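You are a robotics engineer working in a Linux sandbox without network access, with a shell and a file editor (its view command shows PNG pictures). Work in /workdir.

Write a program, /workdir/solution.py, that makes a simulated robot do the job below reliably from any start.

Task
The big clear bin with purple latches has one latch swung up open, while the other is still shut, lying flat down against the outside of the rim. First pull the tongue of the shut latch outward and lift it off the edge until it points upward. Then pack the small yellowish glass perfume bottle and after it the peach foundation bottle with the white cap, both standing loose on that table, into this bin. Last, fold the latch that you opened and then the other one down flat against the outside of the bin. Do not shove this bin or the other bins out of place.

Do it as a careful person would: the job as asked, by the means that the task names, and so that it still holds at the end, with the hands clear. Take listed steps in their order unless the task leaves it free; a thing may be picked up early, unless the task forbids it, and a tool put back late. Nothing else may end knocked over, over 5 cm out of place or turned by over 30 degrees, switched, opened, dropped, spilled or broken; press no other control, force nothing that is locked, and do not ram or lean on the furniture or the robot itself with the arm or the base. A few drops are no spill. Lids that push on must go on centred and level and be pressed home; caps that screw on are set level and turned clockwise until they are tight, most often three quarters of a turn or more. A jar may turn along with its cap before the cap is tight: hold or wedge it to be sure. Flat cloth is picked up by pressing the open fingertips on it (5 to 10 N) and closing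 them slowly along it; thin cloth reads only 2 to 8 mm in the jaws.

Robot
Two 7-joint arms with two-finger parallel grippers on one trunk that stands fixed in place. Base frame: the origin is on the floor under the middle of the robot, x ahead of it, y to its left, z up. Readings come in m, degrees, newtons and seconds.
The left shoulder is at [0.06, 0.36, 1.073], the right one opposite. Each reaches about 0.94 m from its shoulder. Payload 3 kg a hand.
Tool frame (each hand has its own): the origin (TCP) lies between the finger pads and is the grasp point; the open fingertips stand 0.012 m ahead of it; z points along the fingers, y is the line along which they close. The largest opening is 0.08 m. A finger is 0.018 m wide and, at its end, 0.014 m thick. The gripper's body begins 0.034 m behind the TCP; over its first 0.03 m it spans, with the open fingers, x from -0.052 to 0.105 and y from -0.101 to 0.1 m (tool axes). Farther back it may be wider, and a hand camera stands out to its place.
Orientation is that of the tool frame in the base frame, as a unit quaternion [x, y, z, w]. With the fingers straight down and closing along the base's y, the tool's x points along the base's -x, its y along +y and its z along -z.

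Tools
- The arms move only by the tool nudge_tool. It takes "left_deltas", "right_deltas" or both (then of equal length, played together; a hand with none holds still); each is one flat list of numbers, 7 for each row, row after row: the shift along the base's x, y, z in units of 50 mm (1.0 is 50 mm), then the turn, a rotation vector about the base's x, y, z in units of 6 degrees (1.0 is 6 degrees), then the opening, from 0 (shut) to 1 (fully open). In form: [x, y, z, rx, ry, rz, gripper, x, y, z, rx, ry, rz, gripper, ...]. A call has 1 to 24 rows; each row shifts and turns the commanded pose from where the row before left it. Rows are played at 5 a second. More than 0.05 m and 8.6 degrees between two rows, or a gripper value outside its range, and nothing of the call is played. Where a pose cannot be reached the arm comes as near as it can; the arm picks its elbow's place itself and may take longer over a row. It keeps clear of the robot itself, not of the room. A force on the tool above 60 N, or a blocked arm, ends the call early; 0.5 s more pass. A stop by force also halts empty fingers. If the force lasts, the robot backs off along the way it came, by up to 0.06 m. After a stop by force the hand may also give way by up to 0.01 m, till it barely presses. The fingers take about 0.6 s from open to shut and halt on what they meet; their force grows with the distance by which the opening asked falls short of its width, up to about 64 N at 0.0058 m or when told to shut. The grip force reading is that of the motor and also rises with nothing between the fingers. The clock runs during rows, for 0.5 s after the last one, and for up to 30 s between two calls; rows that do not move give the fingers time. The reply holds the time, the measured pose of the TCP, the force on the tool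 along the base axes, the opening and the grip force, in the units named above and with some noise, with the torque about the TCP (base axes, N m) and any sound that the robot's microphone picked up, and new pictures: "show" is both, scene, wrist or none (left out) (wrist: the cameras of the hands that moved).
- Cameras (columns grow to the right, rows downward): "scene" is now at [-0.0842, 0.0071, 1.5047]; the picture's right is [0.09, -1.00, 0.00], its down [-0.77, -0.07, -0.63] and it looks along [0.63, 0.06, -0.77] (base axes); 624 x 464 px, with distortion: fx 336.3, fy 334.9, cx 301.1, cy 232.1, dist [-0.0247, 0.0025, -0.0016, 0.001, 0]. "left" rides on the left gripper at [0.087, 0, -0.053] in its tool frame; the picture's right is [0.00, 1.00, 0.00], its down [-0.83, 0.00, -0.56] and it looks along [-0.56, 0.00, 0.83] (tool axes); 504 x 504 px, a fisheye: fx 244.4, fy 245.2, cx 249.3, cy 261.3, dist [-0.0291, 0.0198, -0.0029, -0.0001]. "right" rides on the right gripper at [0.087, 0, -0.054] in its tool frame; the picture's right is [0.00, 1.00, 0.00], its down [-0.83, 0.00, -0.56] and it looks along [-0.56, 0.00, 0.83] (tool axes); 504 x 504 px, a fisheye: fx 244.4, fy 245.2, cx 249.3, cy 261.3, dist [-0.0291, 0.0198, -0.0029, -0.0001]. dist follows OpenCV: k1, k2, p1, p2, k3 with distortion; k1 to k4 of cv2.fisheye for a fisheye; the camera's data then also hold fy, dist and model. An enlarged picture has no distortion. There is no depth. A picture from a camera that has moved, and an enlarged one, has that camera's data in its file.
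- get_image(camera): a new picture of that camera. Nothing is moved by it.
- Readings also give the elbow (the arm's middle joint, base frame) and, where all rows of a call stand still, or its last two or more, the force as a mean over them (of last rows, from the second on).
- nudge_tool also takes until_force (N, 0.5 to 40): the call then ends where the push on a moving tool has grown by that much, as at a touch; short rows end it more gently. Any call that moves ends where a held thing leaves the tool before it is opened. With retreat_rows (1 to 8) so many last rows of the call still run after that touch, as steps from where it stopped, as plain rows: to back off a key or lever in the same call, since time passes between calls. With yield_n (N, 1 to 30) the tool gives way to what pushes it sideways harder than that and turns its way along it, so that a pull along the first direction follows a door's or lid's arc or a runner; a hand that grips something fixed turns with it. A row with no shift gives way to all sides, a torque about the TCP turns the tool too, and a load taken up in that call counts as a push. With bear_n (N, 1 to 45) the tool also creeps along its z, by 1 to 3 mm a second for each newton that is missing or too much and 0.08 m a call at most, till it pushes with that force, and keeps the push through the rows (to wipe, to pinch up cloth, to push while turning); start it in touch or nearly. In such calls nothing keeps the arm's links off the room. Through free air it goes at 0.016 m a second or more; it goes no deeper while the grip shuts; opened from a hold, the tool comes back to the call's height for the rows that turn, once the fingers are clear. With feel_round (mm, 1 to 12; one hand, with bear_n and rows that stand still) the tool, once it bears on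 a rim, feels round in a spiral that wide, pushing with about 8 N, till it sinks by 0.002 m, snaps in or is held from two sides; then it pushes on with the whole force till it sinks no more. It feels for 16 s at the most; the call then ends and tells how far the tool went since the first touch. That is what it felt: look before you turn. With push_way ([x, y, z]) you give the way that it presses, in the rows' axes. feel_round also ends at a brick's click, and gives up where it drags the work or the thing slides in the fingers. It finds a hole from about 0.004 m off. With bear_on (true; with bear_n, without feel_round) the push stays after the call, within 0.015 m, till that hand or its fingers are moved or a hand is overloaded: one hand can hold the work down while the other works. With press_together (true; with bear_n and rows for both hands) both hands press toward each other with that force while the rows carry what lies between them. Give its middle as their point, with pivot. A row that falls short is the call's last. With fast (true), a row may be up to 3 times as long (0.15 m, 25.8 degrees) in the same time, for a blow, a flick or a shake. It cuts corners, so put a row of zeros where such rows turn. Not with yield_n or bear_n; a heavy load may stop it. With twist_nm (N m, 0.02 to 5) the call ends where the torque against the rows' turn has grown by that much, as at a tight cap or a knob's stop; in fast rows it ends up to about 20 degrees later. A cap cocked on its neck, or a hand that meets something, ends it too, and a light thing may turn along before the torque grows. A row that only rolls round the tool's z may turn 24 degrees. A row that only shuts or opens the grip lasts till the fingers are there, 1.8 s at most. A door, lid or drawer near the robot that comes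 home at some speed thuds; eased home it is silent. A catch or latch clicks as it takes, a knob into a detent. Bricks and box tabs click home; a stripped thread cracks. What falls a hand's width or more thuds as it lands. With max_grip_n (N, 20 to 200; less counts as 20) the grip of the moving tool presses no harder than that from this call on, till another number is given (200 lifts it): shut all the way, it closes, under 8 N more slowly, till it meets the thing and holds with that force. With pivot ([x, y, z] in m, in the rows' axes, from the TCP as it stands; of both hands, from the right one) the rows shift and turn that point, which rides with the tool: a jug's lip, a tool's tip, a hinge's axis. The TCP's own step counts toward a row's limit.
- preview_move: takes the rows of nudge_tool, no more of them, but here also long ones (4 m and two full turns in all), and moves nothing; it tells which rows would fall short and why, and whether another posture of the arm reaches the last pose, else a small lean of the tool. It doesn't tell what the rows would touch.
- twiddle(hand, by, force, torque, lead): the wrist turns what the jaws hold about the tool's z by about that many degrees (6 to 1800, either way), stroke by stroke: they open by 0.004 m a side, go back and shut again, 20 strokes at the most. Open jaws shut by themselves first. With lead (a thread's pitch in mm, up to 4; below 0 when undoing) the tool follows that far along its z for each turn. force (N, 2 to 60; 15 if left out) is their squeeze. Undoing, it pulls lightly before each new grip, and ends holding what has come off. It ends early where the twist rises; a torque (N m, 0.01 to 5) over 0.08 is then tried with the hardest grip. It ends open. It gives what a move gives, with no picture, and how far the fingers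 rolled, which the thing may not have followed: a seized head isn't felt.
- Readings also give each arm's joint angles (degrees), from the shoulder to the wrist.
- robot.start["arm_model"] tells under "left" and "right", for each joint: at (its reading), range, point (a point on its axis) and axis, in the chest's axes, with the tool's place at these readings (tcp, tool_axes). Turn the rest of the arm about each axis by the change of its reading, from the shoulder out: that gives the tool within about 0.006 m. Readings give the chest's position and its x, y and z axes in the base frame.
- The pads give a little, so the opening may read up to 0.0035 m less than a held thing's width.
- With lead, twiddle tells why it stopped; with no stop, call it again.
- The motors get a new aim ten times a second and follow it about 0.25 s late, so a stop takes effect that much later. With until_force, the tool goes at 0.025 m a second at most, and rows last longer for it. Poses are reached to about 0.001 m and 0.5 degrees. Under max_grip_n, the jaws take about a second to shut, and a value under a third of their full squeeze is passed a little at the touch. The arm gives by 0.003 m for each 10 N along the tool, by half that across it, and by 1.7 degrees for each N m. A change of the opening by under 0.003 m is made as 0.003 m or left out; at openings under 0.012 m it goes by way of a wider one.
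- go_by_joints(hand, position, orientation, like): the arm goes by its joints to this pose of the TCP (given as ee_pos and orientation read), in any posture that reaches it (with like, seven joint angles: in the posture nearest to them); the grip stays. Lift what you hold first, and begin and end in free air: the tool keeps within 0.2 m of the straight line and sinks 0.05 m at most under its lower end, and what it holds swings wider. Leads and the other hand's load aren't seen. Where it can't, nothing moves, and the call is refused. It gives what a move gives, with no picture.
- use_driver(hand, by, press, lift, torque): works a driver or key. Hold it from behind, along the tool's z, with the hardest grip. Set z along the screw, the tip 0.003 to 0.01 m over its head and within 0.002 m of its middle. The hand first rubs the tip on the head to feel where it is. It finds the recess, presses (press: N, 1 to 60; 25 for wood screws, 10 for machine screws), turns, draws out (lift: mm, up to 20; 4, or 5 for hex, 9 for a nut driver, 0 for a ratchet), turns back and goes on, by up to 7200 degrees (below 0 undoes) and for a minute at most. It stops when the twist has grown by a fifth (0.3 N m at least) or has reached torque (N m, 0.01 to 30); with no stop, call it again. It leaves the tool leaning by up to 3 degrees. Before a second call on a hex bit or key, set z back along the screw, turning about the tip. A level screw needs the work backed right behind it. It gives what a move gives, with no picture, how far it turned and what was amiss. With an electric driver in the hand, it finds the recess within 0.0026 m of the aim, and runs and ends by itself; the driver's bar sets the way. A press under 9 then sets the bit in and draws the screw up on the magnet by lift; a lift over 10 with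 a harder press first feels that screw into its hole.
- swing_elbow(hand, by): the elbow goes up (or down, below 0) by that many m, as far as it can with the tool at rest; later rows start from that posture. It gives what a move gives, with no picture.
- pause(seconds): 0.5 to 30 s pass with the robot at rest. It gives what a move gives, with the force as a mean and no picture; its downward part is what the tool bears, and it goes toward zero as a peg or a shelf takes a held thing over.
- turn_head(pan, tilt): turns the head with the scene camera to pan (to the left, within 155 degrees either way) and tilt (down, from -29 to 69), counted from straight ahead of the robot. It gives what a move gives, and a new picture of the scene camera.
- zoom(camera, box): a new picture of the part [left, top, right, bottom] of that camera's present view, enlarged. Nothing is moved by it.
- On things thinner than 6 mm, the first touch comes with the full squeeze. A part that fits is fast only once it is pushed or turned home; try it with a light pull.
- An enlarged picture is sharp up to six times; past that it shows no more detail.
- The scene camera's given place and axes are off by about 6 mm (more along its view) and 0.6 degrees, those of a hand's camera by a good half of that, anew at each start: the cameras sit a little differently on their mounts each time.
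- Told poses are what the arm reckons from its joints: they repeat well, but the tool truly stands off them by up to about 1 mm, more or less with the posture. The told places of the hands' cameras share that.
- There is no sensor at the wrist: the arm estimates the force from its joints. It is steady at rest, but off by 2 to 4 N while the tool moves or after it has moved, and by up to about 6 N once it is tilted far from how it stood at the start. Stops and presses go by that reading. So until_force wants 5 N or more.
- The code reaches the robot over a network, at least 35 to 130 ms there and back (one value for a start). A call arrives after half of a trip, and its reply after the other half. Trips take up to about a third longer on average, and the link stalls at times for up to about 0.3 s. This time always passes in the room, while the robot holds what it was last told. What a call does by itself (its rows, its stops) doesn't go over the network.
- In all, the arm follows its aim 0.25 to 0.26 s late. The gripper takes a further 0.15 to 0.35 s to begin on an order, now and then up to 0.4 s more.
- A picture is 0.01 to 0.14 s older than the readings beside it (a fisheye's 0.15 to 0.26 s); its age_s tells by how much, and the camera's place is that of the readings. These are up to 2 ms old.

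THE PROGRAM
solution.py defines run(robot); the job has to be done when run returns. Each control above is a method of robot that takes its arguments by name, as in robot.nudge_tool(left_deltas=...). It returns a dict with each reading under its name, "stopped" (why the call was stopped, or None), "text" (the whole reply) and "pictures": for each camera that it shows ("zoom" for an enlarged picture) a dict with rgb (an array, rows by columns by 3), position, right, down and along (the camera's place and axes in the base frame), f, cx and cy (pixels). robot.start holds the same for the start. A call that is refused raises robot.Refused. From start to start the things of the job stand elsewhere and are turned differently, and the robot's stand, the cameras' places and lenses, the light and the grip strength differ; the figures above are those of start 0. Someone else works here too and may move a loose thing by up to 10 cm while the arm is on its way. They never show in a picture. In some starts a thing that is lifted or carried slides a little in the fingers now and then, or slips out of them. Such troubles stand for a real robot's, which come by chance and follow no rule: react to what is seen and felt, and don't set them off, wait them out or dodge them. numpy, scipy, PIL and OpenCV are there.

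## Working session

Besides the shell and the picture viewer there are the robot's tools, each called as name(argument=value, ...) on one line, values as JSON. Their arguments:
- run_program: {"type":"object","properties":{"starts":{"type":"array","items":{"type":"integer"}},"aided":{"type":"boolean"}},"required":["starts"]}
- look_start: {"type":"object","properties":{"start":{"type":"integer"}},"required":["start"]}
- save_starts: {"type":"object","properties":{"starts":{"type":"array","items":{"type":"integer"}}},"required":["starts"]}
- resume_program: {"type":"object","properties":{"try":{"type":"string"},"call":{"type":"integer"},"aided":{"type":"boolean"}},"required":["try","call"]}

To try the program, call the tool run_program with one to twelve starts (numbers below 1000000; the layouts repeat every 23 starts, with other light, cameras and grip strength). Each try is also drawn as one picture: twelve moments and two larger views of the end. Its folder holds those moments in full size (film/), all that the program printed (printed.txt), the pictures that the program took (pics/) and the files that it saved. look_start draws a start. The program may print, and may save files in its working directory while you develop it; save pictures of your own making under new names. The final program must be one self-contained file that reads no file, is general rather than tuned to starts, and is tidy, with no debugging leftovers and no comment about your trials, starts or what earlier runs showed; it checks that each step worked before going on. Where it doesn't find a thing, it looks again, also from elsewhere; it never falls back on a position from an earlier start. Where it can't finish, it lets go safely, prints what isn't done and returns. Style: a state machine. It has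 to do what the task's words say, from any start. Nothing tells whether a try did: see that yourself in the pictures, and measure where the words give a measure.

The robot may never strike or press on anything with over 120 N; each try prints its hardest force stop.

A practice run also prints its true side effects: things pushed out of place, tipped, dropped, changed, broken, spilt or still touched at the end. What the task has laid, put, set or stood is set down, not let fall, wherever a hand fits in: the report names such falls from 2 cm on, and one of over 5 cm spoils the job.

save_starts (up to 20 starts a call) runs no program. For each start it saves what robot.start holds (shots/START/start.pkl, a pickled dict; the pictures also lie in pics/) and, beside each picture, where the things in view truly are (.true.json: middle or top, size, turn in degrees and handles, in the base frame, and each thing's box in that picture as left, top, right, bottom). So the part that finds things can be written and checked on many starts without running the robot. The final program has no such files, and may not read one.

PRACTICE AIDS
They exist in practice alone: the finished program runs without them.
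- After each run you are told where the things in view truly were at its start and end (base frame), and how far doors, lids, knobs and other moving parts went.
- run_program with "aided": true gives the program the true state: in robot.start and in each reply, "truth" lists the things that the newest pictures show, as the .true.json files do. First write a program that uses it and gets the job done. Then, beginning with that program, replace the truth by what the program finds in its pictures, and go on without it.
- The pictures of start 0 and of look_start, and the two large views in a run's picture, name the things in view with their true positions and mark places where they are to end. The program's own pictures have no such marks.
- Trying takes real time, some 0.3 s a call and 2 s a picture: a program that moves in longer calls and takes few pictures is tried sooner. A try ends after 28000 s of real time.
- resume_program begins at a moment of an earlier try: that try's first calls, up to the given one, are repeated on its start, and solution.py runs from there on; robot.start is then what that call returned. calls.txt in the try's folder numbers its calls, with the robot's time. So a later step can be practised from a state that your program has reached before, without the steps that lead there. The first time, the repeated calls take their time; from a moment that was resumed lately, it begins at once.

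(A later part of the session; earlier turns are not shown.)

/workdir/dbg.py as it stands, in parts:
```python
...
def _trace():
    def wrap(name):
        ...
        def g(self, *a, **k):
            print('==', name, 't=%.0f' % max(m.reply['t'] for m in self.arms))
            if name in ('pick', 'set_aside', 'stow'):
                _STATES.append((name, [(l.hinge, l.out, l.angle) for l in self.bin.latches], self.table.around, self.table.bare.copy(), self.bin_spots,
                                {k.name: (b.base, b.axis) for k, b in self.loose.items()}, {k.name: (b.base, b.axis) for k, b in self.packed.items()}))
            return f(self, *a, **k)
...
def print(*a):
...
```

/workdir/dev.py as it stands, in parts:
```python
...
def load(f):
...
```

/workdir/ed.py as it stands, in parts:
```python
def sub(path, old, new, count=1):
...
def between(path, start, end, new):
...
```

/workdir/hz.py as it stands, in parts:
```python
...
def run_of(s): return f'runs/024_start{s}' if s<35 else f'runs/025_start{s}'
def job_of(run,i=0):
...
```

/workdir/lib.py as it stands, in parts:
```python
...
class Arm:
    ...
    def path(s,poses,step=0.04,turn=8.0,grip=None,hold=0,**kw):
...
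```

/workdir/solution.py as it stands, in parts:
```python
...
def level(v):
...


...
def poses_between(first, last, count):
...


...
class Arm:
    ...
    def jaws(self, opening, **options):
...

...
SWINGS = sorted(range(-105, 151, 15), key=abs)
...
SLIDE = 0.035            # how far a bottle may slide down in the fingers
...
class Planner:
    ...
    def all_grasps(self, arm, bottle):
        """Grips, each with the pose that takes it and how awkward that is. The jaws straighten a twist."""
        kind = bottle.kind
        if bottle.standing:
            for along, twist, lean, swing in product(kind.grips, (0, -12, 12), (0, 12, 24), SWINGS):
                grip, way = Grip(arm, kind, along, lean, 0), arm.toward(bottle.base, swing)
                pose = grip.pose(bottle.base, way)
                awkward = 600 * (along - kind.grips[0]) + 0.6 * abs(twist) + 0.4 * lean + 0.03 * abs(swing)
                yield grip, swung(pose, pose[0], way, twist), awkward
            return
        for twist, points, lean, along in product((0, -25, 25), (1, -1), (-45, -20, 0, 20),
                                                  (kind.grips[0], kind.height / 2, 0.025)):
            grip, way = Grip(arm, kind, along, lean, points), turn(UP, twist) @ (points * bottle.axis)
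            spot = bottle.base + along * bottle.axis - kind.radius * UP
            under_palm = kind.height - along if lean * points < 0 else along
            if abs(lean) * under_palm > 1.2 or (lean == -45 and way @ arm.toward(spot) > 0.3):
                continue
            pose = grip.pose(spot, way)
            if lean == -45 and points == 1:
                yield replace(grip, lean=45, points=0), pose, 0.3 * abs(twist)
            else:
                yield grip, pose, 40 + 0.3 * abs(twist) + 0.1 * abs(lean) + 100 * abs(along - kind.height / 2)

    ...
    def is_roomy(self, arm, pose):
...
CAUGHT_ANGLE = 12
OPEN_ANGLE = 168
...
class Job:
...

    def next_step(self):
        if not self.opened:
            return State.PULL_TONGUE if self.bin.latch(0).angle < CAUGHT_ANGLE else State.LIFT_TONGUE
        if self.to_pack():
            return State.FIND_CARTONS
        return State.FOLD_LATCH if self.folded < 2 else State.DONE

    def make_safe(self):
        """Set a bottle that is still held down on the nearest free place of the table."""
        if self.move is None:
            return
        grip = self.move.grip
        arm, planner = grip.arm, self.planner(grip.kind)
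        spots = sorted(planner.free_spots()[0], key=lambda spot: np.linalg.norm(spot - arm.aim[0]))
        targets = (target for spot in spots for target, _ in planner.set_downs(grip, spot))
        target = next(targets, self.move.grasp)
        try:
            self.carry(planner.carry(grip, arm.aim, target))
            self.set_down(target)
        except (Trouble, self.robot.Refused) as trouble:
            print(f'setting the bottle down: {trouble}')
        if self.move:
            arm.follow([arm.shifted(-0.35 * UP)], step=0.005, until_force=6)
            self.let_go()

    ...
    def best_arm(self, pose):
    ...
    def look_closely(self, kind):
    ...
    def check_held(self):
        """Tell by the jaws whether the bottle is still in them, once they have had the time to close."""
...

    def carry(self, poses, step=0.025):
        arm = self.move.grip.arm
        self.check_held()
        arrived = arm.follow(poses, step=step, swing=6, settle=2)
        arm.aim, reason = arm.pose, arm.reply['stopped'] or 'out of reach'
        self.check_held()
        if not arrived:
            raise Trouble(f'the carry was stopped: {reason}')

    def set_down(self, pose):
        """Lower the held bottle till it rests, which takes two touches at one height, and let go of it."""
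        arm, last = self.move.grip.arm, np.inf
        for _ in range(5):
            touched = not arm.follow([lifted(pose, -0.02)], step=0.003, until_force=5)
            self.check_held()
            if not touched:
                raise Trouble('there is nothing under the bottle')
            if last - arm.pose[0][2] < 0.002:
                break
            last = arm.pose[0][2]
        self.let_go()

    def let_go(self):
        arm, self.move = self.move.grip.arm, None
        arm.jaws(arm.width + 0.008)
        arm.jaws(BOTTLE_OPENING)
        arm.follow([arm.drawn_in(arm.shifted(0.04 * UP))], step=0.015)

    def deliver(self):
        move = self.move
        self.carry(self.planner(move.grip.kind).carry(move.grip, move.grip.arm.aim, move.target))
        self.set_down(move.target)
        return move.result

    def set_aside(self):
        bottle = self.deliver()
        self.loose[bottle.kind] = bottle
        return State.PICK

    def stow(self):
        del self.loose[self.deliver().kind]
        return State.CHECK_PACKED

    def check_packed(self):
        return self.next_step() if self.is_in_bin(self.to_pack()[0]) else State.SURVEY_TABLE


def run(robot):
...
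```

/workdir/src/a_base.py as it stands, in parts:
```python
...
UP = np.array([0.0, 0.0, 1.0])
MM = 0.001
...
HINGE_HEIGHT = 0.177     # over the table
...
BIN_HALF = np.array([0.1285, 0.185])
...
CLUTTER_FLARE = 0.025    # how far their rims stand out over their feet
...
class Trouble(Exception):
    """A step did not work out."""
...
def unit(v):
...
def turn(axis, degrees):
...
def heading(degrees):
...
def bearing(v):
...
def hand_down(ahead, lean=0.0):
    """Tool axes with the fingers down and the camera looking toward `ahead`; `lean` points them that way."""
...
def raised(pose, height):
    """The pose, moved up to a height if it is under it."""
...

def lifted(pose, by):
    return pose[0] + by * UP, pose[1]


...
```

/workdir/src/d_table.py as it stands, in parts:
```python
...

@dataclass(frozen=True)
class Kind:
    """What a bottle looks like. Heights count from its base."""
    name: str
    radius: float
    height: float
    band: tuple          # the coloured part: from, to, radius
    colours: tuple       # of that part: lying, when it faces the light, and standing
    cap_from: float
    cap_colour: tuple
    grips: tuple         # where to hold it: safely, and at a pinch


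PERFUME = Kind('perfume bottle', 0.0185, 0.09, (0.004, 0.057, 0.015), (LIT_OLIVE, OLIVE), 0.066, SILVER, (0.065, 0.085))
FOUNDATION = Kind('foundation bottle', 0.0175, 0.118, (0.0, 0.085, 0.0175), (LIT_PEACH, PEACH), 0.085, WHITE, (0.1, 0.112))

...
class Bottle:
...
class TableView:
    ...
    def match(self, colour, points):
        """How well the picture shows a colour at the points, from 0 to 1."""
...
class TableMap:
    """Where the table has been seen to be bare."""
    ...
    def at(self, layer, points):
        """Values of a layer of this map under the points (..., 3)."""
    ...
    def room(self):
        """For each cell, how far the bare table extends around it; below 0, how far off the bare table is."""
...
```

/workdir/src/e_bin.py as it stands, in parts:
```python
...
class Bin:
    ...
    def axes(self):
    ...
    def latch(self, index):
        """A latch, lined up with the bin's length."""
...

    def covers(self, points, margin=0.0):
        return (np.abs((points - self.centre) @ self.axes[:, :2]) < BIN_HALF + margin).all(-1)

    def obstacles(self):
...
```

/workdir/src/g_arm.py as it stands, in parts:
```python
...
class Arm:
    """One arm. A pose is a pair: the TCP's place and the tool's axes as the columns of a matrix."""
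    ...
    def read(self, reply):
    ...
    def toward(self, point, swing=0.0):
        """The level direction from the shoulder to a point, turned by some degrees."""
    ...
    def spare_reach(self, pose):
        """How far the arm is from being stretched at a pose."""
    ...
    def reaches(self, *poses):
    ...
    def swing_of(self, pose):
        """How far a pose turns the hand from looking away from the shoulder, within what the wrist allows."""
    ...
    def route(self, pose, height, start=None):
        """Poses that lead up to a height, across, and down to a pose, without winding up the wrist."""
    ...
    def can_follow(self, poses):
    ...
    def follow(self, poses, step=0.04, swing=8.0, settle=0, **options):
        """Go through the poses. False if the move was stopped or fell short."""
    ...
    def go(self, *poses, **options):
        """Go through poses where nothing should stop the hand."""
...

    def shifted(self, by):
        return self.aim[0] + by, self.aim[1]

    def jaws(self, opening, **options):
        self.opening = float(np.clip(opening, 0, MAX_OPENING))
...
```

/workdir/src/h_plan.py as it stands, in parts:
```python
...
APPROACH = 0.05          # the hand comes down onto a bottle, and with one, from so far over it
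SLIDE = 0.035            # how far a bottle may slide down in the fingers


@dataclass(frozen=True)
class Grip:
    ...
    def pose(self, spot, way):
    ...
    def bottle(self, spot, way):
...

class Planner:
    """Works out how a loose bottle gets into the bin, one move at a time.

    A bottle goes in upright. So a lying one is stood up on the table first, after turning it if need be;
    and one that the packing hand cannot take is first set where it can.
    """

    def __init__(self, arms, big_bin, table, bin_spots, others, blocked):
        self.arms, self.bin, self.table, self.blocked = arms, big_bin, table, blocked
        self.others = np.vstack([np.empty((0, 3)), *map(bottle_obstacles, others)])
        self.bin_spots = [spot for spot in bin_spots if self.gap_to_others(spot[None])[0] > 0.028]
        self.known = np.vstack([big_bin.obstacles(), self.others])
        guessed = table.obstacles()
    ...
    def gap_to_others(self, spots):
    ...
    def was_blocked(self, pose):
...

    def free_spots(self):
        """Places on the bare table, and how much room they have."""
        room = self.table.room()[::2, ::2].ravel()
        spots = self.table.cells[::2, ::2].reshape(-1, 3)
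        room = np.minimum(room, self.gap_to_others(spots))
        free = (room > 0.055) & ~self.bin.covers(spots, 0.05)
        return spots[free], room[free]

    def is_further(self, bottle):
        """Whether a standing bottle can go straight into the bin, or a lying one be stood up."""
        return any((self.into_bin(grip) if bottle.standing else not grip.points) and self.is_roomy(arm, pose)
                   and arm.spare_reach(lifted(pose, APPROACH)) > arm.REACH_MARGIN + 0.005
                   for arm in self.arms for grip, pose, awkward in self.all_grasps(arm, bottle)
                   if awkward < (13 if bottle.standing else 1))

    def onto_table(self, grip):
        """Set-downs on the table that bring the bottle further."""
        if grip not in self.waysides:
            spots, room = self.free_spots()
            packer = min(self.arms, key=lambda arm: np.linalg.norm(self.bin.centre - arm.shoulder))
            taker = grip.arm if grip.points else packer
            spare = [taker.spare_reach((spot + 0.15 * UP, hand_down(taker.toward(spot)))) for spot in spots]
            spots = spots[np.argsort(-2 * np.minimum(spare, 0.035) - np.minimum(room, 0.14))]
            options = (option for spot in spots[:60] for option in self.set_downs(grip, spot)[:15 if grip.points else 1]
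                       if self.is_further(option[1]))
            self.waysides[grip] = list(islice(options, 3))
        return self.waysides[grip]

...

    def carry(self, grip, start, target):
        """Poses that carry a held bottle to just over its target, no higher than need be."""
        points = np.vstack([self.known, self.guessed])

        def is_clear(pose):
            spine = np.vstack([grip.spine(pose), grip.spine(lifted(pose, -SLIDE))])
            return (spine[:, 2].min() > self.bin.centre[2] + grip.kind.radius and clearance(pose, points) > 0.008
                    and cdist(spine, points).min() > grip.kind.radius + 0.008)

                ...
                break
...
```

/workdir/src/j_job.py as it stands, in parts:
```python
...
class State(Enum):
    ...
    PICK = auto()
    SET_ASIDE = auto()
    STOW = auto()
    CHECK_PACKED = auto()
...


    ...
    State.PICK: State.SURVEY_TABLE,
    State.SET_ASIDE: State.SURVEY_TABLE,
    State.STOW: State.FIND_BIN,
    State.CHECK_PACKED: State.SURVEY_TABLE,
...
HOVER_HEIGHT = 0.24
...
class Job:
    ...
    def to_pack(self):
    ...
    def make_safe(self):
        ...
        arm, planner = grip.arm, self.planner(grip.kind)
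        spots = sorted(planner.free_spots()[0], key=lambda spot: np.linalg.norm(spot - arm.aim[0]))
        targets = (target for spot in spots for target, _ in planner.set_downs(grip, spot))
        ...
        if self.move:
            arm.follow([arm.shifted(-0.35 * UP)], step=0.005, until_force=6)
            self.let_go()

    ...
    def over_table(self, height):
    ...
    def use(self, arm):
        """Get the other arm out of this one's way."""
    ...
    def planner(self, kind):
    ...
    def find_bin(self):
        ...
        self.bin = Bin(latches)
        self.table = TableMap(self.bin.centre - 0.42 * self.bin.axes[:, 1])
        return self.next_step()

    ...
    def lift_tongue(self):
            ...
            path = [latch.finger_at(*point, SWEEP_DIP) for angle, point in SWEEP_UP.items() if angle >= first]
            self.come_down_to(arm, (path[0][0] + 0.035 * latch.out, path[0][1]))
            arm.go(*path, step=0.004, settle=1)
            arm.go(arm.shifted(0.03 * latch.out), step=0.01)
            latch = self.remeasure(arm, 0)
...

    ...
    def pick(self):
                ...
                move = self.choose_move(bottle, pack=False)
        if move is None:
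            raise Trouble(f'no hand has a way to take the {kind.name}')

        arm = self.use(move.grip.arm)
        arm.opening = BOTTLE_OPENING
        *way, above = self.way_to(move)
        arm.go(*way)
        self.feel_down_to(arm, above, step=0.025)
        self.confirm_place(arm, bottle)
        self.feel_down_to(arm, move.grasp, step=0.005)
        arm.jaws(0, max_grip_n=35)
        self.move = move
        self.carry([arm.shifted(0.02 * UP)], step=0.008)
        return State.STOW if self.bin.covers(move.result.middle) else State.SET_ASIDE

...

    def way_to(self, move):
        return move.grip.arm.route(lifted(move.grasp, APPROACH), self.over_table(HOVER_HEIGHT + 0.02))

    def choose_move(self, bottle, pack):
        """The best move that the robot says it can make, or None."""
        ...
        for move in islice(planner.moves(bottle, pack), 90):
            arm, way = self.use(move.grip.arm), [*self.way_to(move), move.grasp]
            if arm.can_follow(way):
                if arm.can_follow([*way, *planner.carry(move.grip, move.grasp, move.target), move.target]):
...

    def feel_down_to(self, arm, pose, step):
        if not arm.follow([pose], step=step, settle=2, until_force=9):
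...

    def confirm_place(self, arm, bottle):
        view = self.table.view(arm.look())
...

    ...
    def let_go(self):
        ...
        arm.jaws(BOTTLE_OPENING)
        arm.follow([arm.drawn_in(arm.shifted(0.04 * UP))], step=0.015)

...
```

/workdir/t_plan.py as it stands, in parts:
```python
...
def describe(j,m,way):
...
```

```bash
cd /workdir && cat > /tmp/t2.py <<'EOF'
import pickle,glob,json,numpy as np,re
# bottles' true places in every picture of a run vs. the start's layout
for run in sorted(glob.glob('runs/02[3478]_*')):
    try: E=pickle.load(open(run+'/log.pkl','rb'))
    except Exception as e: print(run,e); continue
    s=int(run.split('start')[1])%23
    T={}
    for f in glob.glob(f'shots/{s}/pics/*.true.json')+glob.glob(f'shots/{s}/*.true.json'):
        d=json.load(open(f)); d=d if isinstance(d,list) else d.get('things',d)
        for t in d:
            if 'bottle' in t['name']: T[t['name']]=np.array(t['centre'])
    out=[]
    for n in T:
        seq=[np.array(t['centre']) for e in E for d in e[2] for t in d[0].get('truth',[]) if t['name']==n]
        seq=[T[n]]+seq; jumps=[int(1000*np.linalg.norm((b-a)[:2])) for a,b in zip(seq,seq[1:])]
        out.append((n[:5],jumps[0] if jumps else None,[x for x in jumps[1:] if x>4]))
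    print(run[5:],out)
EOF
python /tmp/t2.py
```

```text
023_start10 [('slim ', None, []), ('peach', None, [])]
023_start11 [('slim ', None, []), ('peach', None, [])]
023_start13 [('slim ', None, []), ('peach', None, [])]
023_start2 [('slim ', None, []), ('peach', None, [])]
023_start4 [('slim ', None, []), ('peach', None, [])]
023_start6 [('slim ', None, []), ('peach', None, [])]
023_start8 [('slim ', None, []), ('peach', None, [])]
023_start9 [('slim ', None, []), ('peach', None, [])]
024_start23 [('slim ', 0, [453]), ('peach', 0, [374])]
024_start24 [('slim ', 0, [43, 318]), ('peach', 0, [318, 320])]
024_start25 [('slim ', 0, [29, 551]), ('peach', 0, [626])]
024_start26 [('slim ', 1, [530]), ('peach', 1, [343, 342])]
024_start27 [('slim ', 0, [458]), ('peach', 0, [293, 315])]
024_start28 [('slim ', 1, []), ('peach', 1, [])]
024_start29 [('slim ', 0, [276, 323]), ('peach', 0, [413])]
024_start30 [('slim ', 0, [419]), ('peach', 0, [184, 481])]
024_start31 [('slim ', 0, [322, 402]), ('peach', 0, [111, 340])]
024_start32 [('slim ', 0, [383, 314]), ('peach', 0, [123, 366])]
024_start33 [('slim ', 0, [460]), ('peach', 0, [198])]
024_start34 [('slim ', 0, [335, 329]), ('peach', 0, [121, 348])]
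027_start43 [('slim ', 0, [269, 324]), ('peach', 0, [165, 97, 148, 10, 217, 299])]
028_start28 [('slim ', 1, [263, 377]), ('peach', 1, [173, 423])]
028_start33 [('slim ', 0, [457]), ('peach', 0, [271, 392])]
028_start35 [('slim ', 0, [429, 335]), ('peach', 0, [334, 328])]
028_start36 [('slim ', 1, [340]), ('peach', 0, [412])]
028_start37 [('slim ', 0, [429, 359]), ('peach', 0, [150, 103])]
028_start38 [('slim ', 0, [329, 352]), ('peach', 0, [242, 369])]
028_start39 [('slim ', 0, [321, 373]), ('peach', 0, [599])]
028_start40 [('slim ', 0, [371]), ('peach', 0, [271, 367])]
028_start41 [('slim ', 0, [304, 382]), ('peach', 0, [602])]
028_start42 [('slim ', 0, [295, 325]), ('peach', 0, [126, 387])]
028_start44 [('slim ', 1, [293, 372]), ('peach', 0, [691])]
028_start45 [('slim ', 0, [559]), ('peach', 0, [229, 392])]
```

```bash
cd /workdir && export OMP_NUM_THREADS=1 && cp -r src src_v3 && python - <<'EOF'
from ed import *
sub('a','''def lifted(pose, by):
    return pose[0] + by * UP, pose[1]
''','''def shifted(pose, by):
    return pose[0] + by, pose[1]


def lifted(pose, by):
    return shifted(pose, by * UP)
''')
sub('g','''    def shifted(self, by):
        return self.aim[0] + by, self.aim[1]

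''','')
sub('j','arm.shifted(-0.35 * UP)','lifted(arm.aim, -0.35)')
sub('j','arm.shifted(0.03 * latch.out)','shifted(arm.aim, 0.03 * latch.out)')
sub('j','arm.shifted(0.02 * UP)','lifted(arm.aim, 0.02)')
sub('j','arm.shifted(0.04 * UP)','lifted(arm.aim, 0.04)')
sub('j','(path[0][0] + 0.035 * latch.out, path[0][1])','shifted(path[0], 0.035 * latch.out)')
sub('h','''SLIDE = 0.035            # how far a bottle may slide down in the fingers
''','''SLIDE = 0.035            # how far a bottle may slide down in the fingers
STROKE = 0.07            # how far a lying bottle is raked at a time
RAKE_POSTURES = (40, 0.039), (20, 0.022)     # the hand's lean, and the TCP's height over the table
''')
sub('h','''class Planner:
''','''@dataclass
class Stroke:
    """Rake a lying bottle: the shut fingertips go down behind it and are drawn back."""
    arm: Arm
    start: tuple
    back: np.ndarray

    @property
    def entry(self):
        """Where the hand comes down, clear of the rim that the bottle may lie under."""
        return shifted(self.start, CLUTTER_FLARE * self.back + 0.03 * UP)


class Planner:
''')
sub('h','''    A bottle goes in upright. So a lying one is stood up on the table first, after turning it if need be;
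    and one that the packing hand cannot take is first set where it can.''','''    A bottle goes in upright. So a lying one is stood up on the table first, after raking it into the open
    and turning it if need be; and one that the packing hand cannot take is first set where it can.''')
between('h','    def free_spots(self):','    def is_further','''    def room_at(self, spots):
        """How far the bare table extends around each of the spots."""
        return np.min([self.table.at(self.table.room(), spots), self.gap_to_others(spots), self.bin.gap(spots)], axis=0)

    def free_spots(self):
        spots = self.table.cells[::2, ::2].reshape(-1, 3)
        return spots[self.room_at(spots) > 0.055]

    def comfort(self, spots, arms):
        """How well each of the spots suits one of the arms, for room and for reach."""
        spare = [max(arm.spare_reach((spot + 0.15 * UP, hand_down(arm.toward(spot)))) for arm in arms) for spot in spots]
        return np.minimum(self.room_at(spots), 0.14) + 2 * np.minimum(spare, 0.035)

''')
sub('h','''            spots, room = self.free_spots()
''','''            spots = self.free_spots()
''')
between('h','            taker = grip.arm if','            options = (option for spot','''            spots = spots[np.argsort(-self.comfort(spots, [grip.arm if grip.points else packer]))]
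''')
sub('h','''    def carry(self, grip, start, target):''','''    def strokes(self, bottle):
        """Strokes that bring a lying bottle toward more room and reach, the best first."""
        foot = bottle.middle - bottle.kind.radius * UP
        sides = np.outer((1, -1), np.cross(bottle.axis, UP))
        back = sides[np.argmax(self.comfort(foot + STROKE * sides, self.arms) + self.room_at(foot + STROKE * sides))]
        options = []
        for arm, behind, along, veer, (lean, height) in product(
                self.arms, (0.033, 0.018, 0.003), (0, -0.035, 0.035), (0, -25, 25, -50, 50), RAKE_POSTURES):
            start = foot + along * bottle.axis - behind * back + height * UP, hand_down(turn(UP, veer) @ -back, lean)
            stroke = Stroke(arm, start, back)
            gaps = arm.reaches(start) and self.room(arm, stroke.entry)
            if gaps and not self.was_blocked(stroke.entry):
                merit = behind + 2 * min(gaps[1], 0.005) - 0.2 * abs(along) - 0.1 * MM * abs(veer) - 0.1 * height
                options.append((-merit, stroke))
        return [stroke for _, stroke in sorted(options, key=lambda option: option[0])]

    def carry(self, grip, start, target):''')
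sub('e','''    def covers(self, points, margin=0.0):
        return (np.abs((points - self.centre) @ self.axes[:, :2]) < BIN_HALF + margin).all(-1)
''','''    def gap(self, points):
        """How far points are outside its rim, seen from above."""
        return (np.abs((points - self.centre) @ self.axes[:, :2]) - BIN_HALF).max(-1)

    def covers(self, points, margin=0.0):
        return self.gap(points) < margin
''')
sub('j','planner.free_spots()[0]','planner.free_spots()')
sub('j','''    SET_ASIDE = auto()
''','''    RAKE = auto()
    SET_ASIDE = auto()
''')
sub('j','''    State.SET_ASIDE: State.SURVEY_TABLE,
''','''    State.RAKE: State.SURVEY_TABLE,
    State.SET_ASIDE: State.SURVEY_TABLE,
''')
sub('j','''        self.table = TableMap(self.bin.centre - 0.42 * self.bin.axes[:, 1])''','''        self.table = self.table or TableMap(self.bin.centre - 0.42 * self.bin.axes[:, 1])''')
sub('j','''        if move is None:
            raise Trouble(f'no hand has a way to take the {kind.name}')
''','''        if move is None:
            if self.loose[kind].standing:
                raise Trouble(f'no hand has a way to take the {kind.name}')
            return State.RAKE
''')
sub('j','''        *way, above = self.way_to(move)
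        arm.go(*way)
        self.feel_down_to(arm, above, step=0.025)
        self.confirm_place(arm, bottle)
        self.feel_down_to(arm, move.grasp, step=0.005)
''','''        self.approach(arm, lifted(move.grasp, APPROACH))
        self.confirm_place(arm, bottle)
        self.feel_to(arm, move.grasp)
''')
between('j','    def way_to(self, move):','    def choose_move','')
sub('j','''            arm, way = self.use(move.grip.arm), [*self.way_to(move), move.grasp]
''','''            arm = self.use(move.grip.arm)
            way = [*self.way_to(arm, lifted(move.grasp, APPROACH)), move.grasp]
''')
between('j','    def feel_down_to(','    def confirm_place','''    def way_to(self, arm, pose):
        return arm.route(pose, self.over_table(HOVER_HEIGHT + 0.02))

    def approach(self, arm, pose):
        arm.go(*self.way_to(arm, pose)[:-1])
        self.feel_to(arm, pose, step=0.025)

    def feel_to(self, arm, pose, step=0.005):
        if not arm.follow([pose], step=step, settle=2, until_force=9):
            self.blocked.append(arm.pose)
            raise Trouble(f'the {arm.side} hand met something on its way down')

    def rake(self):
        """Draw a lying bottle that no hand can take out into the open."""
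        kind = self.to_pack()[0]
        for stroke in self.planner(kind).strokes(self.loose[kind])[:30]:
            arm, end = self.use(stroke.arm), shifted(stroke.start, STROKE * stroke.back)
            if arm.can_follow([*self.way_to(arm, stroke.entry), stroke.start, end]):
                break
        else:
            raise Trouble(f'no hand gets at the {kind.name}')
        arm.opening = 0.0
        self.approach(arm, stroke.entry)
        arm.follow([raised(stroke.start, stroke.entry[0][2])], step=0.004, until_force=6)
        if not arm.follow([lifted(arm.aim, stroke.start[0][2] - arm.aim[0][2])], step=0.003, until_force=5):
            arm.follow([lifted(arm.aim, -0.002)])
        arm.follow([shifted(arm.aim, STROKE * stroke.back)], step=0.004, until_force=25)
        arm.go(lifted(arm.aim, 0.04), step=0.015)
        return State.PICK

''')
EOF
cat > t_mc.py <<'EOF'
from t_plan import *
def swing_ok(self,poses):
    return self.reaches(*poses) and all(-112<self.swing_of(p)<215 for p in poses)
Arm.can_follow=swing_ok
def play2(j,k):
    out=[]
    for _ in range(9):
        b=j.loose[k]; m=j.choose_move(b,True)
        if m is None and not b.standing:
            S=j.planner(k).strokes(b)
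            if not S: return False,out+['FAIL']
            s=S[0]; al=(s.start[0]-b.middle)@b.axis; be=-(s.start[0]-b.middle)@s.back
            out.append('RAKE%s b%.0f a%.0f g%.0f'%(s.arm.side[0],be*1000,al*1000,1000*j.planner(k).room(s.arm,s.entry)[1]))
            d=0.06 if be>0.01 else 0.015
            if abs(al)<0.01: j.loose[k]=Bottle(k,b.base+d*s.back,b.axis)
            else:
                ax=unit(b.axis+np.sign(al)*s.back*d/0.07); j.loose[k]=Bottle(k,b.middle+0.4*d*s.back-ax*k.height/2,ax)
            continue
        if m is None: return False,out+['FAIL']
        out.append(describe(j,m,[m.grasp,m.grasp]))
        if j.bin.covers(m.result.middle): return True,out
        j.loose[k]=m.result
    return False,out+['LOOP']
def one(i):
    rng=np.random.default_rng(i); s=23+i%23
    j=job_of(run_of(s),1 if s<35 and s!=28 else 0); k=(PERFUME,FOUNDATION)[i//23%2]; j.loose={}
    P=j.planner(k); L=j.bin.latch(0)
    while True:
        mid=L.at(rng.uniform(0,float(sys.argv[2])),-HINGE_HEIGHT)+rng.uniform(-0.16,0.2)*L.ahead; ax=heading(rng.uniform(0,360))
        if sys.argv[1]=='stand':
            b=Bottle(k,mid,UP); pts=mid[None]
        else:
            b=Bottle(k,mid+k.radius*UP-ax*k.height/2,ax); pts=np.array([b.base,b.base+ax*k.height])
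        near=j.bin.gap(pts)<0.05
        if (j.bin.gap(pts)>(0.02 if b.standing else -0.005)).all() and (j.table.at(j.table.room(),pts+0.04*near[:,None]*L.out)>(0.035 if b.standing else 0.01)).all(): break
    j.loose[k]=b; t=time.time(); ok,out=play2(j,k)
    return ok,len(out),'%d L%d %s out %.0f ahead %.0f ang %.0f xy %s %.0fs '%(i,s-23,k.name[:4],1000*(mid-L.hinge)@L.out,1000*(mid-L.hinge)@L.ahead,bearing(ax)-bearing(L.ahead),np.round(mid[:2],2),time.time()-t)+' | '.join(out),time.time()-t
if __name__=='__main__':
    with mp.Pool(2) as P: R=P.map(one,range(int(sys.argv[3])),1)
    print(sum(r[0] for r in R),len(R),Counter(r[1] for r in R),'rakes',sum('RAKE' in r[2] for r in R),'max time %.0f'%max(r[3] for r in R)); print('\n'.join(r[2][:230] for r in R if not r[0]))
    open('/tmp/mc.txt','w').write('\n'.join(r[2] for r in R))
EOF
timeout 570 python t_mc.py lie 0.22 92
```

```text
89 92 Counter({3: 52, 2: 24, 4: 11, 1: 3, 5: 2}) rakes 15 max time 8
1 L1 perf out 113 ahead 182 ang 48 xy [ 0.91 -0.03] 0s FAIL
28 L5 foun out 187 ahead 159 ang -89 xy [ 0.9  -0.05] 0s FAIL
58 L12 perf out 68 ahead 157 ang 91 xy [ 0.91 -0.08] 0s FAIL
```

```bash
cd /workdir && export OMP_NUM_THREADS=1 && grep RAKE /tmp/mc.txt | cut -c1-125; timeout 500 python t_mc.py stand 0.6 138
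```

```text
7 L7 perf out 138 ahead 163 ang -86 xy [0.86 0.05] 1s RAKEl b3 a0 g16 | RAKEl b18 a0 g16 | RAKEl b33 a0 g30 | R a65 l45 r0 s-
11 L11 perf out 28 ahead 20 ang -140 xy [0.73 0.  ] 1s RAKEr b33 a0 g30 | R a65 l45 r0 s193 g16/30 h19>135 | L a65 l0 r0 s0 g
13 L13 perf out 190 ahead 148 ang -73 xy [ 0.86 -0.08] 1s RAKEr b18 a-0 g6 | R a65 l45 r-0 s-111 g30/-38 h20>153 | L a65 l0 r
18 L18 perf out 88 ahead 98 ang 99 xy [0.82 0.02] 3s RAKEr b18 a-0 g16 | R_ a45 l20 r-0 s49 g18/27 h20>212 | R a65 l45 r-0 s1
29 L6 foun out 11 ahead 22 ang -171 xy [0.73 0.03] 1s RAKEr b18 a35 g30 | R a100 l45 r-0 s200 g8/30 h19>154 | L a100 l0 r0 s0
30 L7 foun out 52 ahead -6 ang 28 xy [0.69 0.12] 8s RAKEl b33 a-0 g30 | R_ a25 l20 r-0 s25 g21/30 h20>190 | L a100 l45 r-0 s2
32 L9 foun out 35 ahead 46 ang 140 xy [0.72 0.07] 1s RAKEl b33 a0 g30 | R_ a59 l20 r-0 s79 g6/25 h20>151 | L a100 l45 r0 s211
35 L12 foun out 74 ahead 5 ang -20 xy [ 0.76 -0.07] 1s RAKEr b33 a0 g30 | R_ a59 l0 r0 s-17 g14/30 h19>170 | R a100 l45 r0 s1
49 L3 perf out 80 ahead 54 ang 141 xy [0.77 0.02] 5s RAKEr b33 a0 g16 | R_ a25 l0 r0 s141 g6/29 h21>172 | R a65 l45 r-0 s-102
54 L8 perf out 49 ahead 27 ang 12 xy [0.75 0.08] 3s RAKEr b33 a-0 g24 | R_ a25 l-45 r0 s180 g11/30 h21>326 | R_ a45 l0 r0 s62
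60 L14 perf out 70 ahead 84 ang 7 xy [ 0.79 -0.  ] 6s RAKEr b33 a-35 g16 | R_ a25 l20 r-0 s49 g25/2 h21>149 | L a65 l45 r0 s2
62 L16 perf out 134 ahead 109 ang -83 xy [0.81 0.01] 2s RAKEl b33 a0 g30 | R_ a45 l0 r0 s-106 g24/12 h21>155 | L a65 l45 r-0 
67 L21 perf out 65 ahead 55 ang 159 xy [0.68 0.04] 1s RAKEl b33 a-0 g30 | L a65 l45 r0 s212 g7/30 h21>167 | L a65 l0 r0 s0 g2
70 L1 foun out 84 ahead 101 ang 112 xy [ 0.83 -0.01] 4s RAKEr b18 a0 g24 | R_ a59 l20 r-0 s66 g30/23 h19>193 | R a100 l45 r0 
85 L16 foun out 10 ahead 10 ang 163 xy [0.71 0.12] 3s RAKEl b18 a-35 g30 | L_ a25 l20 r-0 s125 g6/12 h20>229 | R a100 l45 r0 
133 138 Counter({2: 75, 1: 63}) rakes 0 max time 1
29 L6 foun out 30 ahead 22 ang -171 xy [0.72 0.01] 0s FAIL
64 L18 perf out 20 ahead -9 ang -162 xy [0.71 0.08] 0s FAIL
85 L16 foun out 27 ahead 10 ang 163 xy [0.71 0.11] 0s FAIL
92 L0 perf out 25 ahead -105 ang 74 xy [ 0.6  -0.15] 0s FAIL
116 L1 foun out 103 ahead 156 ang -19 xy [ 0.88 -0.02] 0s FAIL
```

```bash
cd /workdir && export OMP_NUM_THREADS=1 && python - <<'EOF'
from ed import *
sub('h','(0, 12, 24), SWINGS)','(0, 12, 24, 40), SWINGS)')
between('j','    def next_step(self):','    def make_safe','''    def next_step(self):
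        if not self.to_pack():
            return State.FOLD_LATCH if self.folded < 2 else State.DONE
        angle = self.bin.latch(0).angle
        if self.opened and angle > OPEN_ANGLE:
            return State.FIND_CARTONS
        return State.PULL_TONGUE if angle < CAUGHT_ANGLE else State.LIFT_TONGUE

''')
sub('j','''    def carry(self, poses, step=0.025):
        arm = self.move.grip.arm
        self.check_held()
        arrived = arm.follow(poses, step=step, swing=6, settle=2)''','''    def carry(self, poses, step=0.025, **options):
        arm = self.move.grip.arm
        self.check_held()
        arrived = arm.follow(poses, step=step, swing=6, settle=2, **options)''')
between('j','    def set_down(self, pose):','    def let_go','''    def set_down(self, pose):
        """Carry the held bottle to a pose and lower it till it rests, which takes two touches at one height."""
        grip = self.move.grip
        arm, last = grip.arm, np.inf
        *across, above = self.planner(grip.kind).carry(grip, arm.aim, pose)
        self.carry(across)
        self.carry([above], until_force=15)
        for _ in range(5):
            touched = not arm.follow([lifted(pose, -0.02)], step=0.003, until_force=5)
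            self.check_held()
            if not touched:
                raise Trouble('there is nothing under the bottle')
            if last - arm.pose[0][2] < 0.002:
                break
            last = arm.pose[0][2]
        if last > pose[0][2] + SLIDE:
            raise Trouble('something is in the way of the bottle')
        self.let_go()

''')
between('j','    def deliver(self):','    def check_packed','''    def set_aside(self):
        bottle = self.move.result
        self.set_down(self.move.target)
        self.loose[bottle.kind] = bottle
        return State.PICK

    def stow(self):
        kind = self.move.grip.kind
        self.set_down(self.move.target)
        del self.loose[kind]
        return State.CHECK_PACKED

''')
sub('j','''        target = next(targets, self.move.grasp)
        try:
            self.carry(planner.carry(grip, arm.aim, target))
            self.set_down(target)''','''        try:
            self.set_down(next(targets, self.move.grasp))''')
sub('dbg.py',"('pick', 'set_aside', 'stow')","('pick', 'set_aside', 'stow', 'rake')")
EOF
cat > drop.py <<'EOF'

# ---- development: let the bottles fall on the way, and push them to the bin's wall
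MOST_STATES = 200
def _harness():
    ns = Job.next_step
    def next_step(self):
        self.opened = True
        return State.FIND_CARTONS if self.to_pack() else State.DONE
    Job.next_step = next_step
    stow = Job.stow
    drops = Counter(); pushed = Counter()
    def stow_(self):
        g = self.move.grip; arm = g.arm
        rng = np.random.default_rng(int(arm.reply['t'] * 1e3))
        if drops[g.kind] < 1:
            drops[g.kind] += 1
            way = [arm.aim, *self.planner(g.kind).carry(g, arm.aim, self.move.target)]
            poses = [p for e in zip(way, way[1:]) for p in poses_between(*e, 2 + int(np.linalg.norm(e[0][0] - e[1][0]) / 0.02))]
            poses = [p for p in poses if self.bin.gap(p[0]) > 0.01]
            self.carry(poses[:rng.integers(len(poses) // 3, len(poses)) + 1])
            print('    DROP at', arm.pose[0]); arm.jaws(0.07); arm.jaws(0); self.check_held()
        return stow(self)
    Job.stow = stow_
    pick = Job.pick
    def pick_(self):
        k = self.to_pack()[0]; b = self.loose[k]; L = self.bin.latch(0)
        while not b.standing and pushed[k] < 2 and PUSH(k):
            pushed[k] += 1
            b = self.look_closely(k); out = (b.middle - L.hinge) @ L.out; foot = level(b.middle) + self.over_table(0.025) * UP
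            ax = hand_down(-L.out, 28); a = (foot + (0.04 + 0.05 * abs(b.axis @ L.out)) * L.out, ax); z = (foot - (out - 0.024) * L.out, ax)
            arm = self.best_arm(z)
            if arm.can_follow([*self.way_to(arm, a), z]) and self.planner(k).is_roomy(arm, a):
                arm.opening = 0.035; self.approach(arm, a); arm.follow([z], step=0.005, until_force=6); arm.follow([shifted(arm.aim, 0.04 * L.out + 0.04 * UP)]); print('    PUSHED')
            else: pushed[k] = 2
        return pick(self)
    Job.pick = pick_
PUSH = lambda k: True
_harness()
EOF
cat src/*.py dbg.py drop.py > solution.py; python t_plan.py | grep -c FAIL; python -m pyflakes solution.py 2>&1 | head
```

```text
0
python3.13: No module named pyflakes
```

run_program(starts=[23,33,38,45], aided=true)

```text
start 23: the program ran to its end; ended at 458 s after 336 calls; force stops 0; side effects: none; picture: runs/029_start23/film.png
truly, at the start (base frame, m): purple bin latch middle [0.701, -0.127, 0.904], turned to 0.0 degrees (shut 0.0, open 180.0); slim perfume bottle middle [0.707, -0.337, 0.781], turned 60.0 degrees; brow kit bin middle [0.706, 0.06, 0.826], turned -1.0 degrees; peach foundation bottle middle [0.605, -0.243, 0.795], turned 77.0 degrees; purple bin latch middle [0.711, 0.248, 0.921], turned to 180.0 degrees (shut 0.0, open 180.0); cream brow kit middle [0.668, 0.126, 0.782], turned 106.0 degrees; cream brow kit middle [0.738, 0.114, 0.782], turned 110.0 degrees; mascara bag middle [0.654, 0.145, 0.758], turned 89.0 degrees; mascara bag middle [0.763, 0.143, 0.758], turned 89.0 degrees; navy brow kit middle [0.735, -0.035, 0.818], turned 107.0 degrees; mascara bag middle [0.651, -0.022, 0.794], turned 85.0 degrees
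truly, at the end (base frame, m): purple bin latch middle [0.701, -0.127, 0.904], turned to 0.0 degrees (shut 0.0, open 180.0); slim perfume bottle middle [0.737, 0.113, 0.833], turned 82.0 degrees; brow kit bin middle [0.706, 0.061, 0.826], turned -1.0 degrees; peach foundation bottle middle [0.665, 0.126, 0.847], turned 103.0 degrees; purple bin latch middle [0.711, 0.248, 0.921], turned to 180.0 degrees (shut 0.0, open 180.0); wand concealer bag middle [0.23, 0.729, 0.905], turned 8.0 degrees; wand concealer bag middle [0.225, 0.727, 0.869], turned 99.0 degrees; wand concealer bag middle [0.292, 0.727, 0.832], turned 7.0 degrees; wand concealer bag middle [0.212, 0.75, 0.833], turned 172.0 degrees; wand concealer bag middle [0.535, 0.742, 0.886], turned -7.0 degrees; wand concealer bag middle [0.483, 0.646, 0.831], turned 157.0 degrees; lip balm bag middle [0.275, 0.632, 0.785], turned -56.0 degrees; lip balm bag middle [0.341, 0.611, 0.783], turned 175.0 degrees; wand concealer bag middle [0.35, 0.684, 0.788], turned -94.0 degrees; wand concealer bag middle [0.39, 0.689, 0.791], turned -56.0 degrees; bagged bin middle [0.273, 0.692, 0.793], turned -6.0 degrees
truly, parts that move: purple bin latch turns from 0 (shut) to 180 (open) degrees: 0 at the start, 0 to 0 on the way, 0 at the end; purple bin latch turns from 0 (shut) to 180 (open) degrees: 180 at the start, 180 to 180 on the way, 180 at the end
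STOW: the perfume bottle is not in the fingers
STOW: the foundation bottle is not in the fingers
Done.

start 33: the program ran to its end; ended at 937 s after 672 calls; force stops 0; side effects: none; picture: runs/029_start33/film.png
truly, at the start (base frame, m): purple bin latch middle [0.642, 0.02, 0.899], turned to 0.0 degrees (shut 0.0, open 180.0); slim perfume bottle middle [0.709, -0.191, 0.775], turned -105.0 degrees; brow kit bin middle [0.636, 0.208, 0.82], turned 2.0 degrees; peach foundation bottle middle [0.587, -0.37, 0.789], turned -44.0 degrees; purple bin latch middle [0.63, 0.396, 0.916], turned to 180.0 degrees (shut 0.0, open 180.0); cream brow kit middle [0.594, 0.271, 0.776], turned 109.0 degrees; cream brow kit middle [0.665, 0.263, 0.776], turned 113.0 degrees; mascara bag middle [0.579, 0.289, 0.752], turned 92.0 degrees; navy brow kit middle [0.67, 0.114, 0.812], turned 110.0 degrees; mascara bag middle [0.586, 0.123, 0.788], turned 89.0 degrees; mascara bag middle [0.688, 0.293, 0.752], turned 93.0 degrees; mascara bag middle [0.692, 0.125, 0.788], turned 92.0 degrees; mascara bag middle [0.584, 0.124, 0.752], turned 91.0 degrees; silver mascara middle [0.892, 0.368, 0.851], turned 16.0 degrees; mascara bag middle [0.693, 0.126, 0.752], turned 92.0 degrees
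truly, at the end (base frame, m): purple bin latch middle [0.642, 0.02, 0.899], turned to 0.0 degrees (shut 0.0, open 180.0); slim perfume bottle middle [0.663, 0.262, 0.827], turned -18.0 degrees; brow kit bin middle [0.636, 0.208, 0.82], turned 2.0 degrees; peach foundation bottle middle [0.592, 0.274, 0.841], turned 50.0 degrees; purple bin latch middle [0.63, 0.396, 0.916], turned to 180.0 degrees (shut 0.0, open 180.0); wand concealer bag middle [0.442, 0.795, 0.881], turned -5.0 degrees; wand concealer bag middle [0.394, 0.697, 0.825], turned 159.0 degrees; wand concealer bag middle [0.556, 0.706, 0.888], turned -28.0 degrees; wand concealer bag middle [0.2, 0.771, 0.827], turned 9.0 degrees; wand concealer bag middle [0.417, 0.82, 0.847], turned 171.0 degrees; lip balm bag middle [0.253, 0.657, 0.777], turned 177.0 degrees
truly, parts that move: purple bin latch turns from 0 (shut) to 180 (open) degrees: 0 at the start, 0 to 0 on the way, 0 at the end; purple bin latch turns from 0 (shut) to 180 (open) degrees: 180 at the start, 180 to 180 on the way, 180 at the end
STOW: the perfume bottle is not in the fingers
STOW: the foundation bottle is not in the fingers
SET_ASIDE: the foundation bottle is not in the fingers
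PICK: the foundation bottle has moved
PICK: the right hand met something on its way down
PICK: the right hand met something on its way down
PICK: the right hand met something on its way down
Done.

start 38: the program ran to its end; ended at 770 s after 532 calls; force stops 0; side effects: none; picture: runs/029_start38/film.png
truly, at the start (base frame, m): purple bin latch middle [0.654, 0.014, 0.911], turned to 0.0 degrees (shut 0.0, open 180.0); slim perfume bottle middle [0.564, -0.407, 0.787], turned -80.0 degrees; brow kit bin middle [0.67, 0.201, 0.832], turned -5.0 degrees; peach foundation bottle middle [0.765, -0.323, 0.801], turned -171.0 degrees; purple bin latch middle [0.685, 0.388, 0.928], turned to 180.0 degrees (shut 0.0, open 180.0); cream brow kit middle [0.635, 0.269, 0.788], turned 103.0 degrees; cream brow kit middle [0.704, 0.253, 0.788], turned 107.0 degrees; navy brow kit middle [0.693, 0.104, 0.824], turned 103.0 degrees; mascara bag middle [0.61, 0.122, 0.8], turned 82.0 degrees; mascara bag middle [0.622, 0.288, 0.764], turned 86.0 degrees; mascara bag middle [0.716, 0.112, 0.8], turned 86.0 degrees; mascara bag middle [0.731, 0.28, 0.764], turned 86.0 degrees; mascara bag middle [0.609, 0.124, 0.764], turned 85.0 degrees; silver mascara middle [0.927, 0.359, 0.863], turned 16.0 degrees
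truly, at the end (base frame, m): purple bin latch middle [0.654, 0.014, 0.911], turned to 0.0 degrees (shut 0.0, open 180.0); slim perfume bottle middle [0.703, 0.249, 0.839], turned 112.0 degrees; brow kit bin middle [0.67, 0.201, 0.832], turned -5.0 degrees; peach foundation bottle middle [0.636, 0.267, 0.853], turned -40.0 degrees; purple bin latch middle [0.685, 0.388, 0.928], turned to 180.0 degrees (shut 0.0, open 180.0); wand concealer bag middle [0.474, 0.784, 0.893], turned -5.0 degrees; wand concealer bag middle [0.426, 0.686, 0.837], turned 160.0 degrees; lip balm bag middle [0.286, 0.644, 0.79], turned 177.0 degrees; wand concealer bag middle [0.448, 0.809, 0.859], turned 172.0 degrees; wand concealer bag middle [0.331, 0.725, 0.797], turned -52.0 degrees; wand concealer bag middle [0.292, 0.718, 0.794], turned -92.0 degrees; wand concealer bag middle [0.588, 0.695, 0.9], turned -27.0 degrees; lip balm bag middle [0.219, 0.662, 0.791], turned -52.0 degrees
truly, parts that move: purple bin latch turns from 0 (shut) to 180 (open) degrees: 0 at the start, 0 to 0 on the way, 0 at the end; purple bin latch turns from 0 (shut) to 180 (open) degrees: 180 at the start, 180 to 180 on the way, 180 at the end
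STOW: the perfume bottle is not in the fingers
STOW: the foundation bottle is not in the fingers
Done.

start 45: the program ran to its end; ended at 618 s after 437 calls; force stops 0; side effects: none; picture: runs/029_start45/film.png
truly, at the start (base frame, m): purple bin latch middle [0.603, 0.075, 0.914], turned to 0.0 degrees (shut 0.0, open 180.0); slim perfume bottle middle [0.577, -0.243, 0.791], turned 6.0 degrees; brow kit bin middle [0.639, 0.26, 0.836], turned -11.0 degrees; peach foundation bottle middle [0.652, -0.276, 0.805], turned -170.0 degrees; purple bin latch middle [0.674, 0.445, 0.931], turned to 180.0 degrees (shut 0.0, open 180.0); brick lipstick middle [0.789, -0.361, 0.836], turned 22.0 degrees; brick lipstick middle [0.762, -0.356, 0.82], turned 88.0 degrees; brick lipstick middle [0.817, -0.346, 0.814], turned 22.0 degrees; cream brow kit middle [0.951, -0.223, 0.845], turned 1.0 degrees; white brow kit middle [0.904, -0.022, 0.812], turned 102.0 degrees; brick lipstick middle [0.766, -0.339, 0.787], turned -5.0 degrees; white brow kit middle [0.945, -0.015, 0.833], turned 72.0 degrees; cream brow kit middle [0.898, -0.016, 0.794], turned -91.0 degrees; navy brow kit middle [0.652, 0.161, 0.828], turned 97.0 degrees; brick lipstick middle [0.797, -0.399, 0.82], turned 21.0 degrees; brick lipstick middle [0.796, -0.417, 0.836], turned 25.0 degrees
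truly, at the end (base frame, m): purple bin latch middle [0.603, 0.075, 0.914], turned to 0.0 degrees (shut 0.0, open 180.0); slim perfume bottle middle [0.678, 0.306, 0.843], turned 55.0 degrees; brow kit bin middle [0.639, 0.26, 0.836], turned -11.0 degrees; peach foundation bottle middle [0.608, 0.331, 0.857], turned -35.0 degrees; purple bin latch middle [0.674, 0.445, 0.931], turned to 180.0 degrees (shut 0.0, open 180.0); wand concealer bag middle [0.482, 0.813, 0.903], turned -22.0 degrees; wand concealer bag middle [0.322, 0.787, 0.841], turned 166.0 degrees; wand concealer bag middle [0.359, 0.889, 0.896], turned 1.0 degrees; wand concealer bag middle [0.446, 0.791, 0.847], turned 2.0 degrees
truly, parts that move: purple bin latch turns from 0 (shut) to 180 (open) degrees: 0 at the start, 0 to 0 on the way, 0 at the end; purple bin latch turns from 0 (shut) to 180 (open) degrees: 180 at the start, 180 to 180 on the way, 180 at the end
STOW: the perfume bottle is not in the fingers
STOW: the foundation bottle is not in the fingers
Done.
```

```bash
cd /workdir && cat > brief.py <<'EOF'
import sys,re,glob
for f in sorted(sum((glob.glob(f'runs/{a}*/trace.txt') for a in sys.argv[1:]),[])):
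    out=[]; st=None
    for l in open(f):
        l=l.rstrip()
        if l.startswith('=='):
            st=l.split()[1]
            if st in('rake','set_aside','stow'): out.append(st.upper())
        elif l.startswith('   find') and st=='pick':
            m=re.match(r'\s+find (\w)\w+ (\d) \((\d), \(\[(.*?)\]\)\) ([\d.]+) \[(?:\(\[(.*?)\]\))?',l)
            if not m: out.append(l.strip()); continue
            e=max(abs(float(x)) for x in m[6].split(',')) if m[6] else -1
            if m[2]!='1' or e>6 or float(m[5])<0.3: out.append('%s%s%s(%s)%s%s'%(m[1],'|' if m[3]=='1' else '_','' if m[2]!='1' else 'h',','.join('%.0f'%(1000*float(x)) for x in m[4].split(',')[:2]),m[5][1:],' e%d'%e if e>4 else ''))
        elif 'DROP' in l or 'PUSHED' in l: out.append(l.split()[0])
        elif not l.startswith(' '): out.append('!'+l.replace('the ','').replace(' bottle','')[:38])
    print(f.split('/')[1],' '.join(out),'cannot=%d'%open(f).read().count('cannot'))
EOF
python brief.py 029
```

```text
029_start23 p|(707,-338).83 DROP !STOW: perfume is not in fingers p|(718,-317).85 STOW f|(605,-244).71 DROP !STOW: foundation is not in fingers f|(605,-243).67 STOW !Done. cannot=0
029_start33 p|(709,-191).81 DROP !STOW: perfume is not in fingers p_(750,-163).62 p_h(784,-182).40 e32 SET_ASIDE p_(710,-256).59 SET_ASIDE p|(653,-125).77 STOW f|(587,-370).84 SET_ASIDE f|(649,-133).83 DROP !STOW: foundation is not in fingers f_(738,-218).79 SET_ASIDE !SET_ASIDE: foundation is not in finger f_(666,-311).76 f_h(729,-297).17 e43 !PICK: foundation has moved f_(744,-252).75 !PICK: right hand met something on its  f_(744,-253).74 !PICK: right hand met something on its  f_(744,-253).76 !PICK: right hand met something on its  f_(744,-252).74 SET_ASIDE f_(655,-133).77 SET_ASIDE f|(653,-130).79 STOW !Done.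 cannot=12
029_start38 p|(564,-406).90 SET_ASIDE p|(675,-117).89 DROP !STOW: perfume is not in fingers p_(728,-186).76 SET_ASIDE p_(710,-156).76 e6 SET_ASIDE p|(679,-115).85 STOW f|(765,-322).85 SET_ASIDE f|(677,-117).82 DROP !STOW: foundation is not in fingers f_(749,-191).71 SET_ASIDE f_(755,-317).78 SET_ASIDE f|(679,-114).80 STOW !Done. cannot=0
029_start45 p|(576,-244).90 DROP !STOW: perfume is not in fingers p|(588,-144).85 STOW f|(652,-276).94 SET_ASIDE f|(679,-94).91 DROP !STOW: foundation is not in fingers f_(761,-129).78 SET_ASIDE f_(761,-172).92 SET_ASIDE f|(683,-92).92 STOW !Done. cannot=0
```

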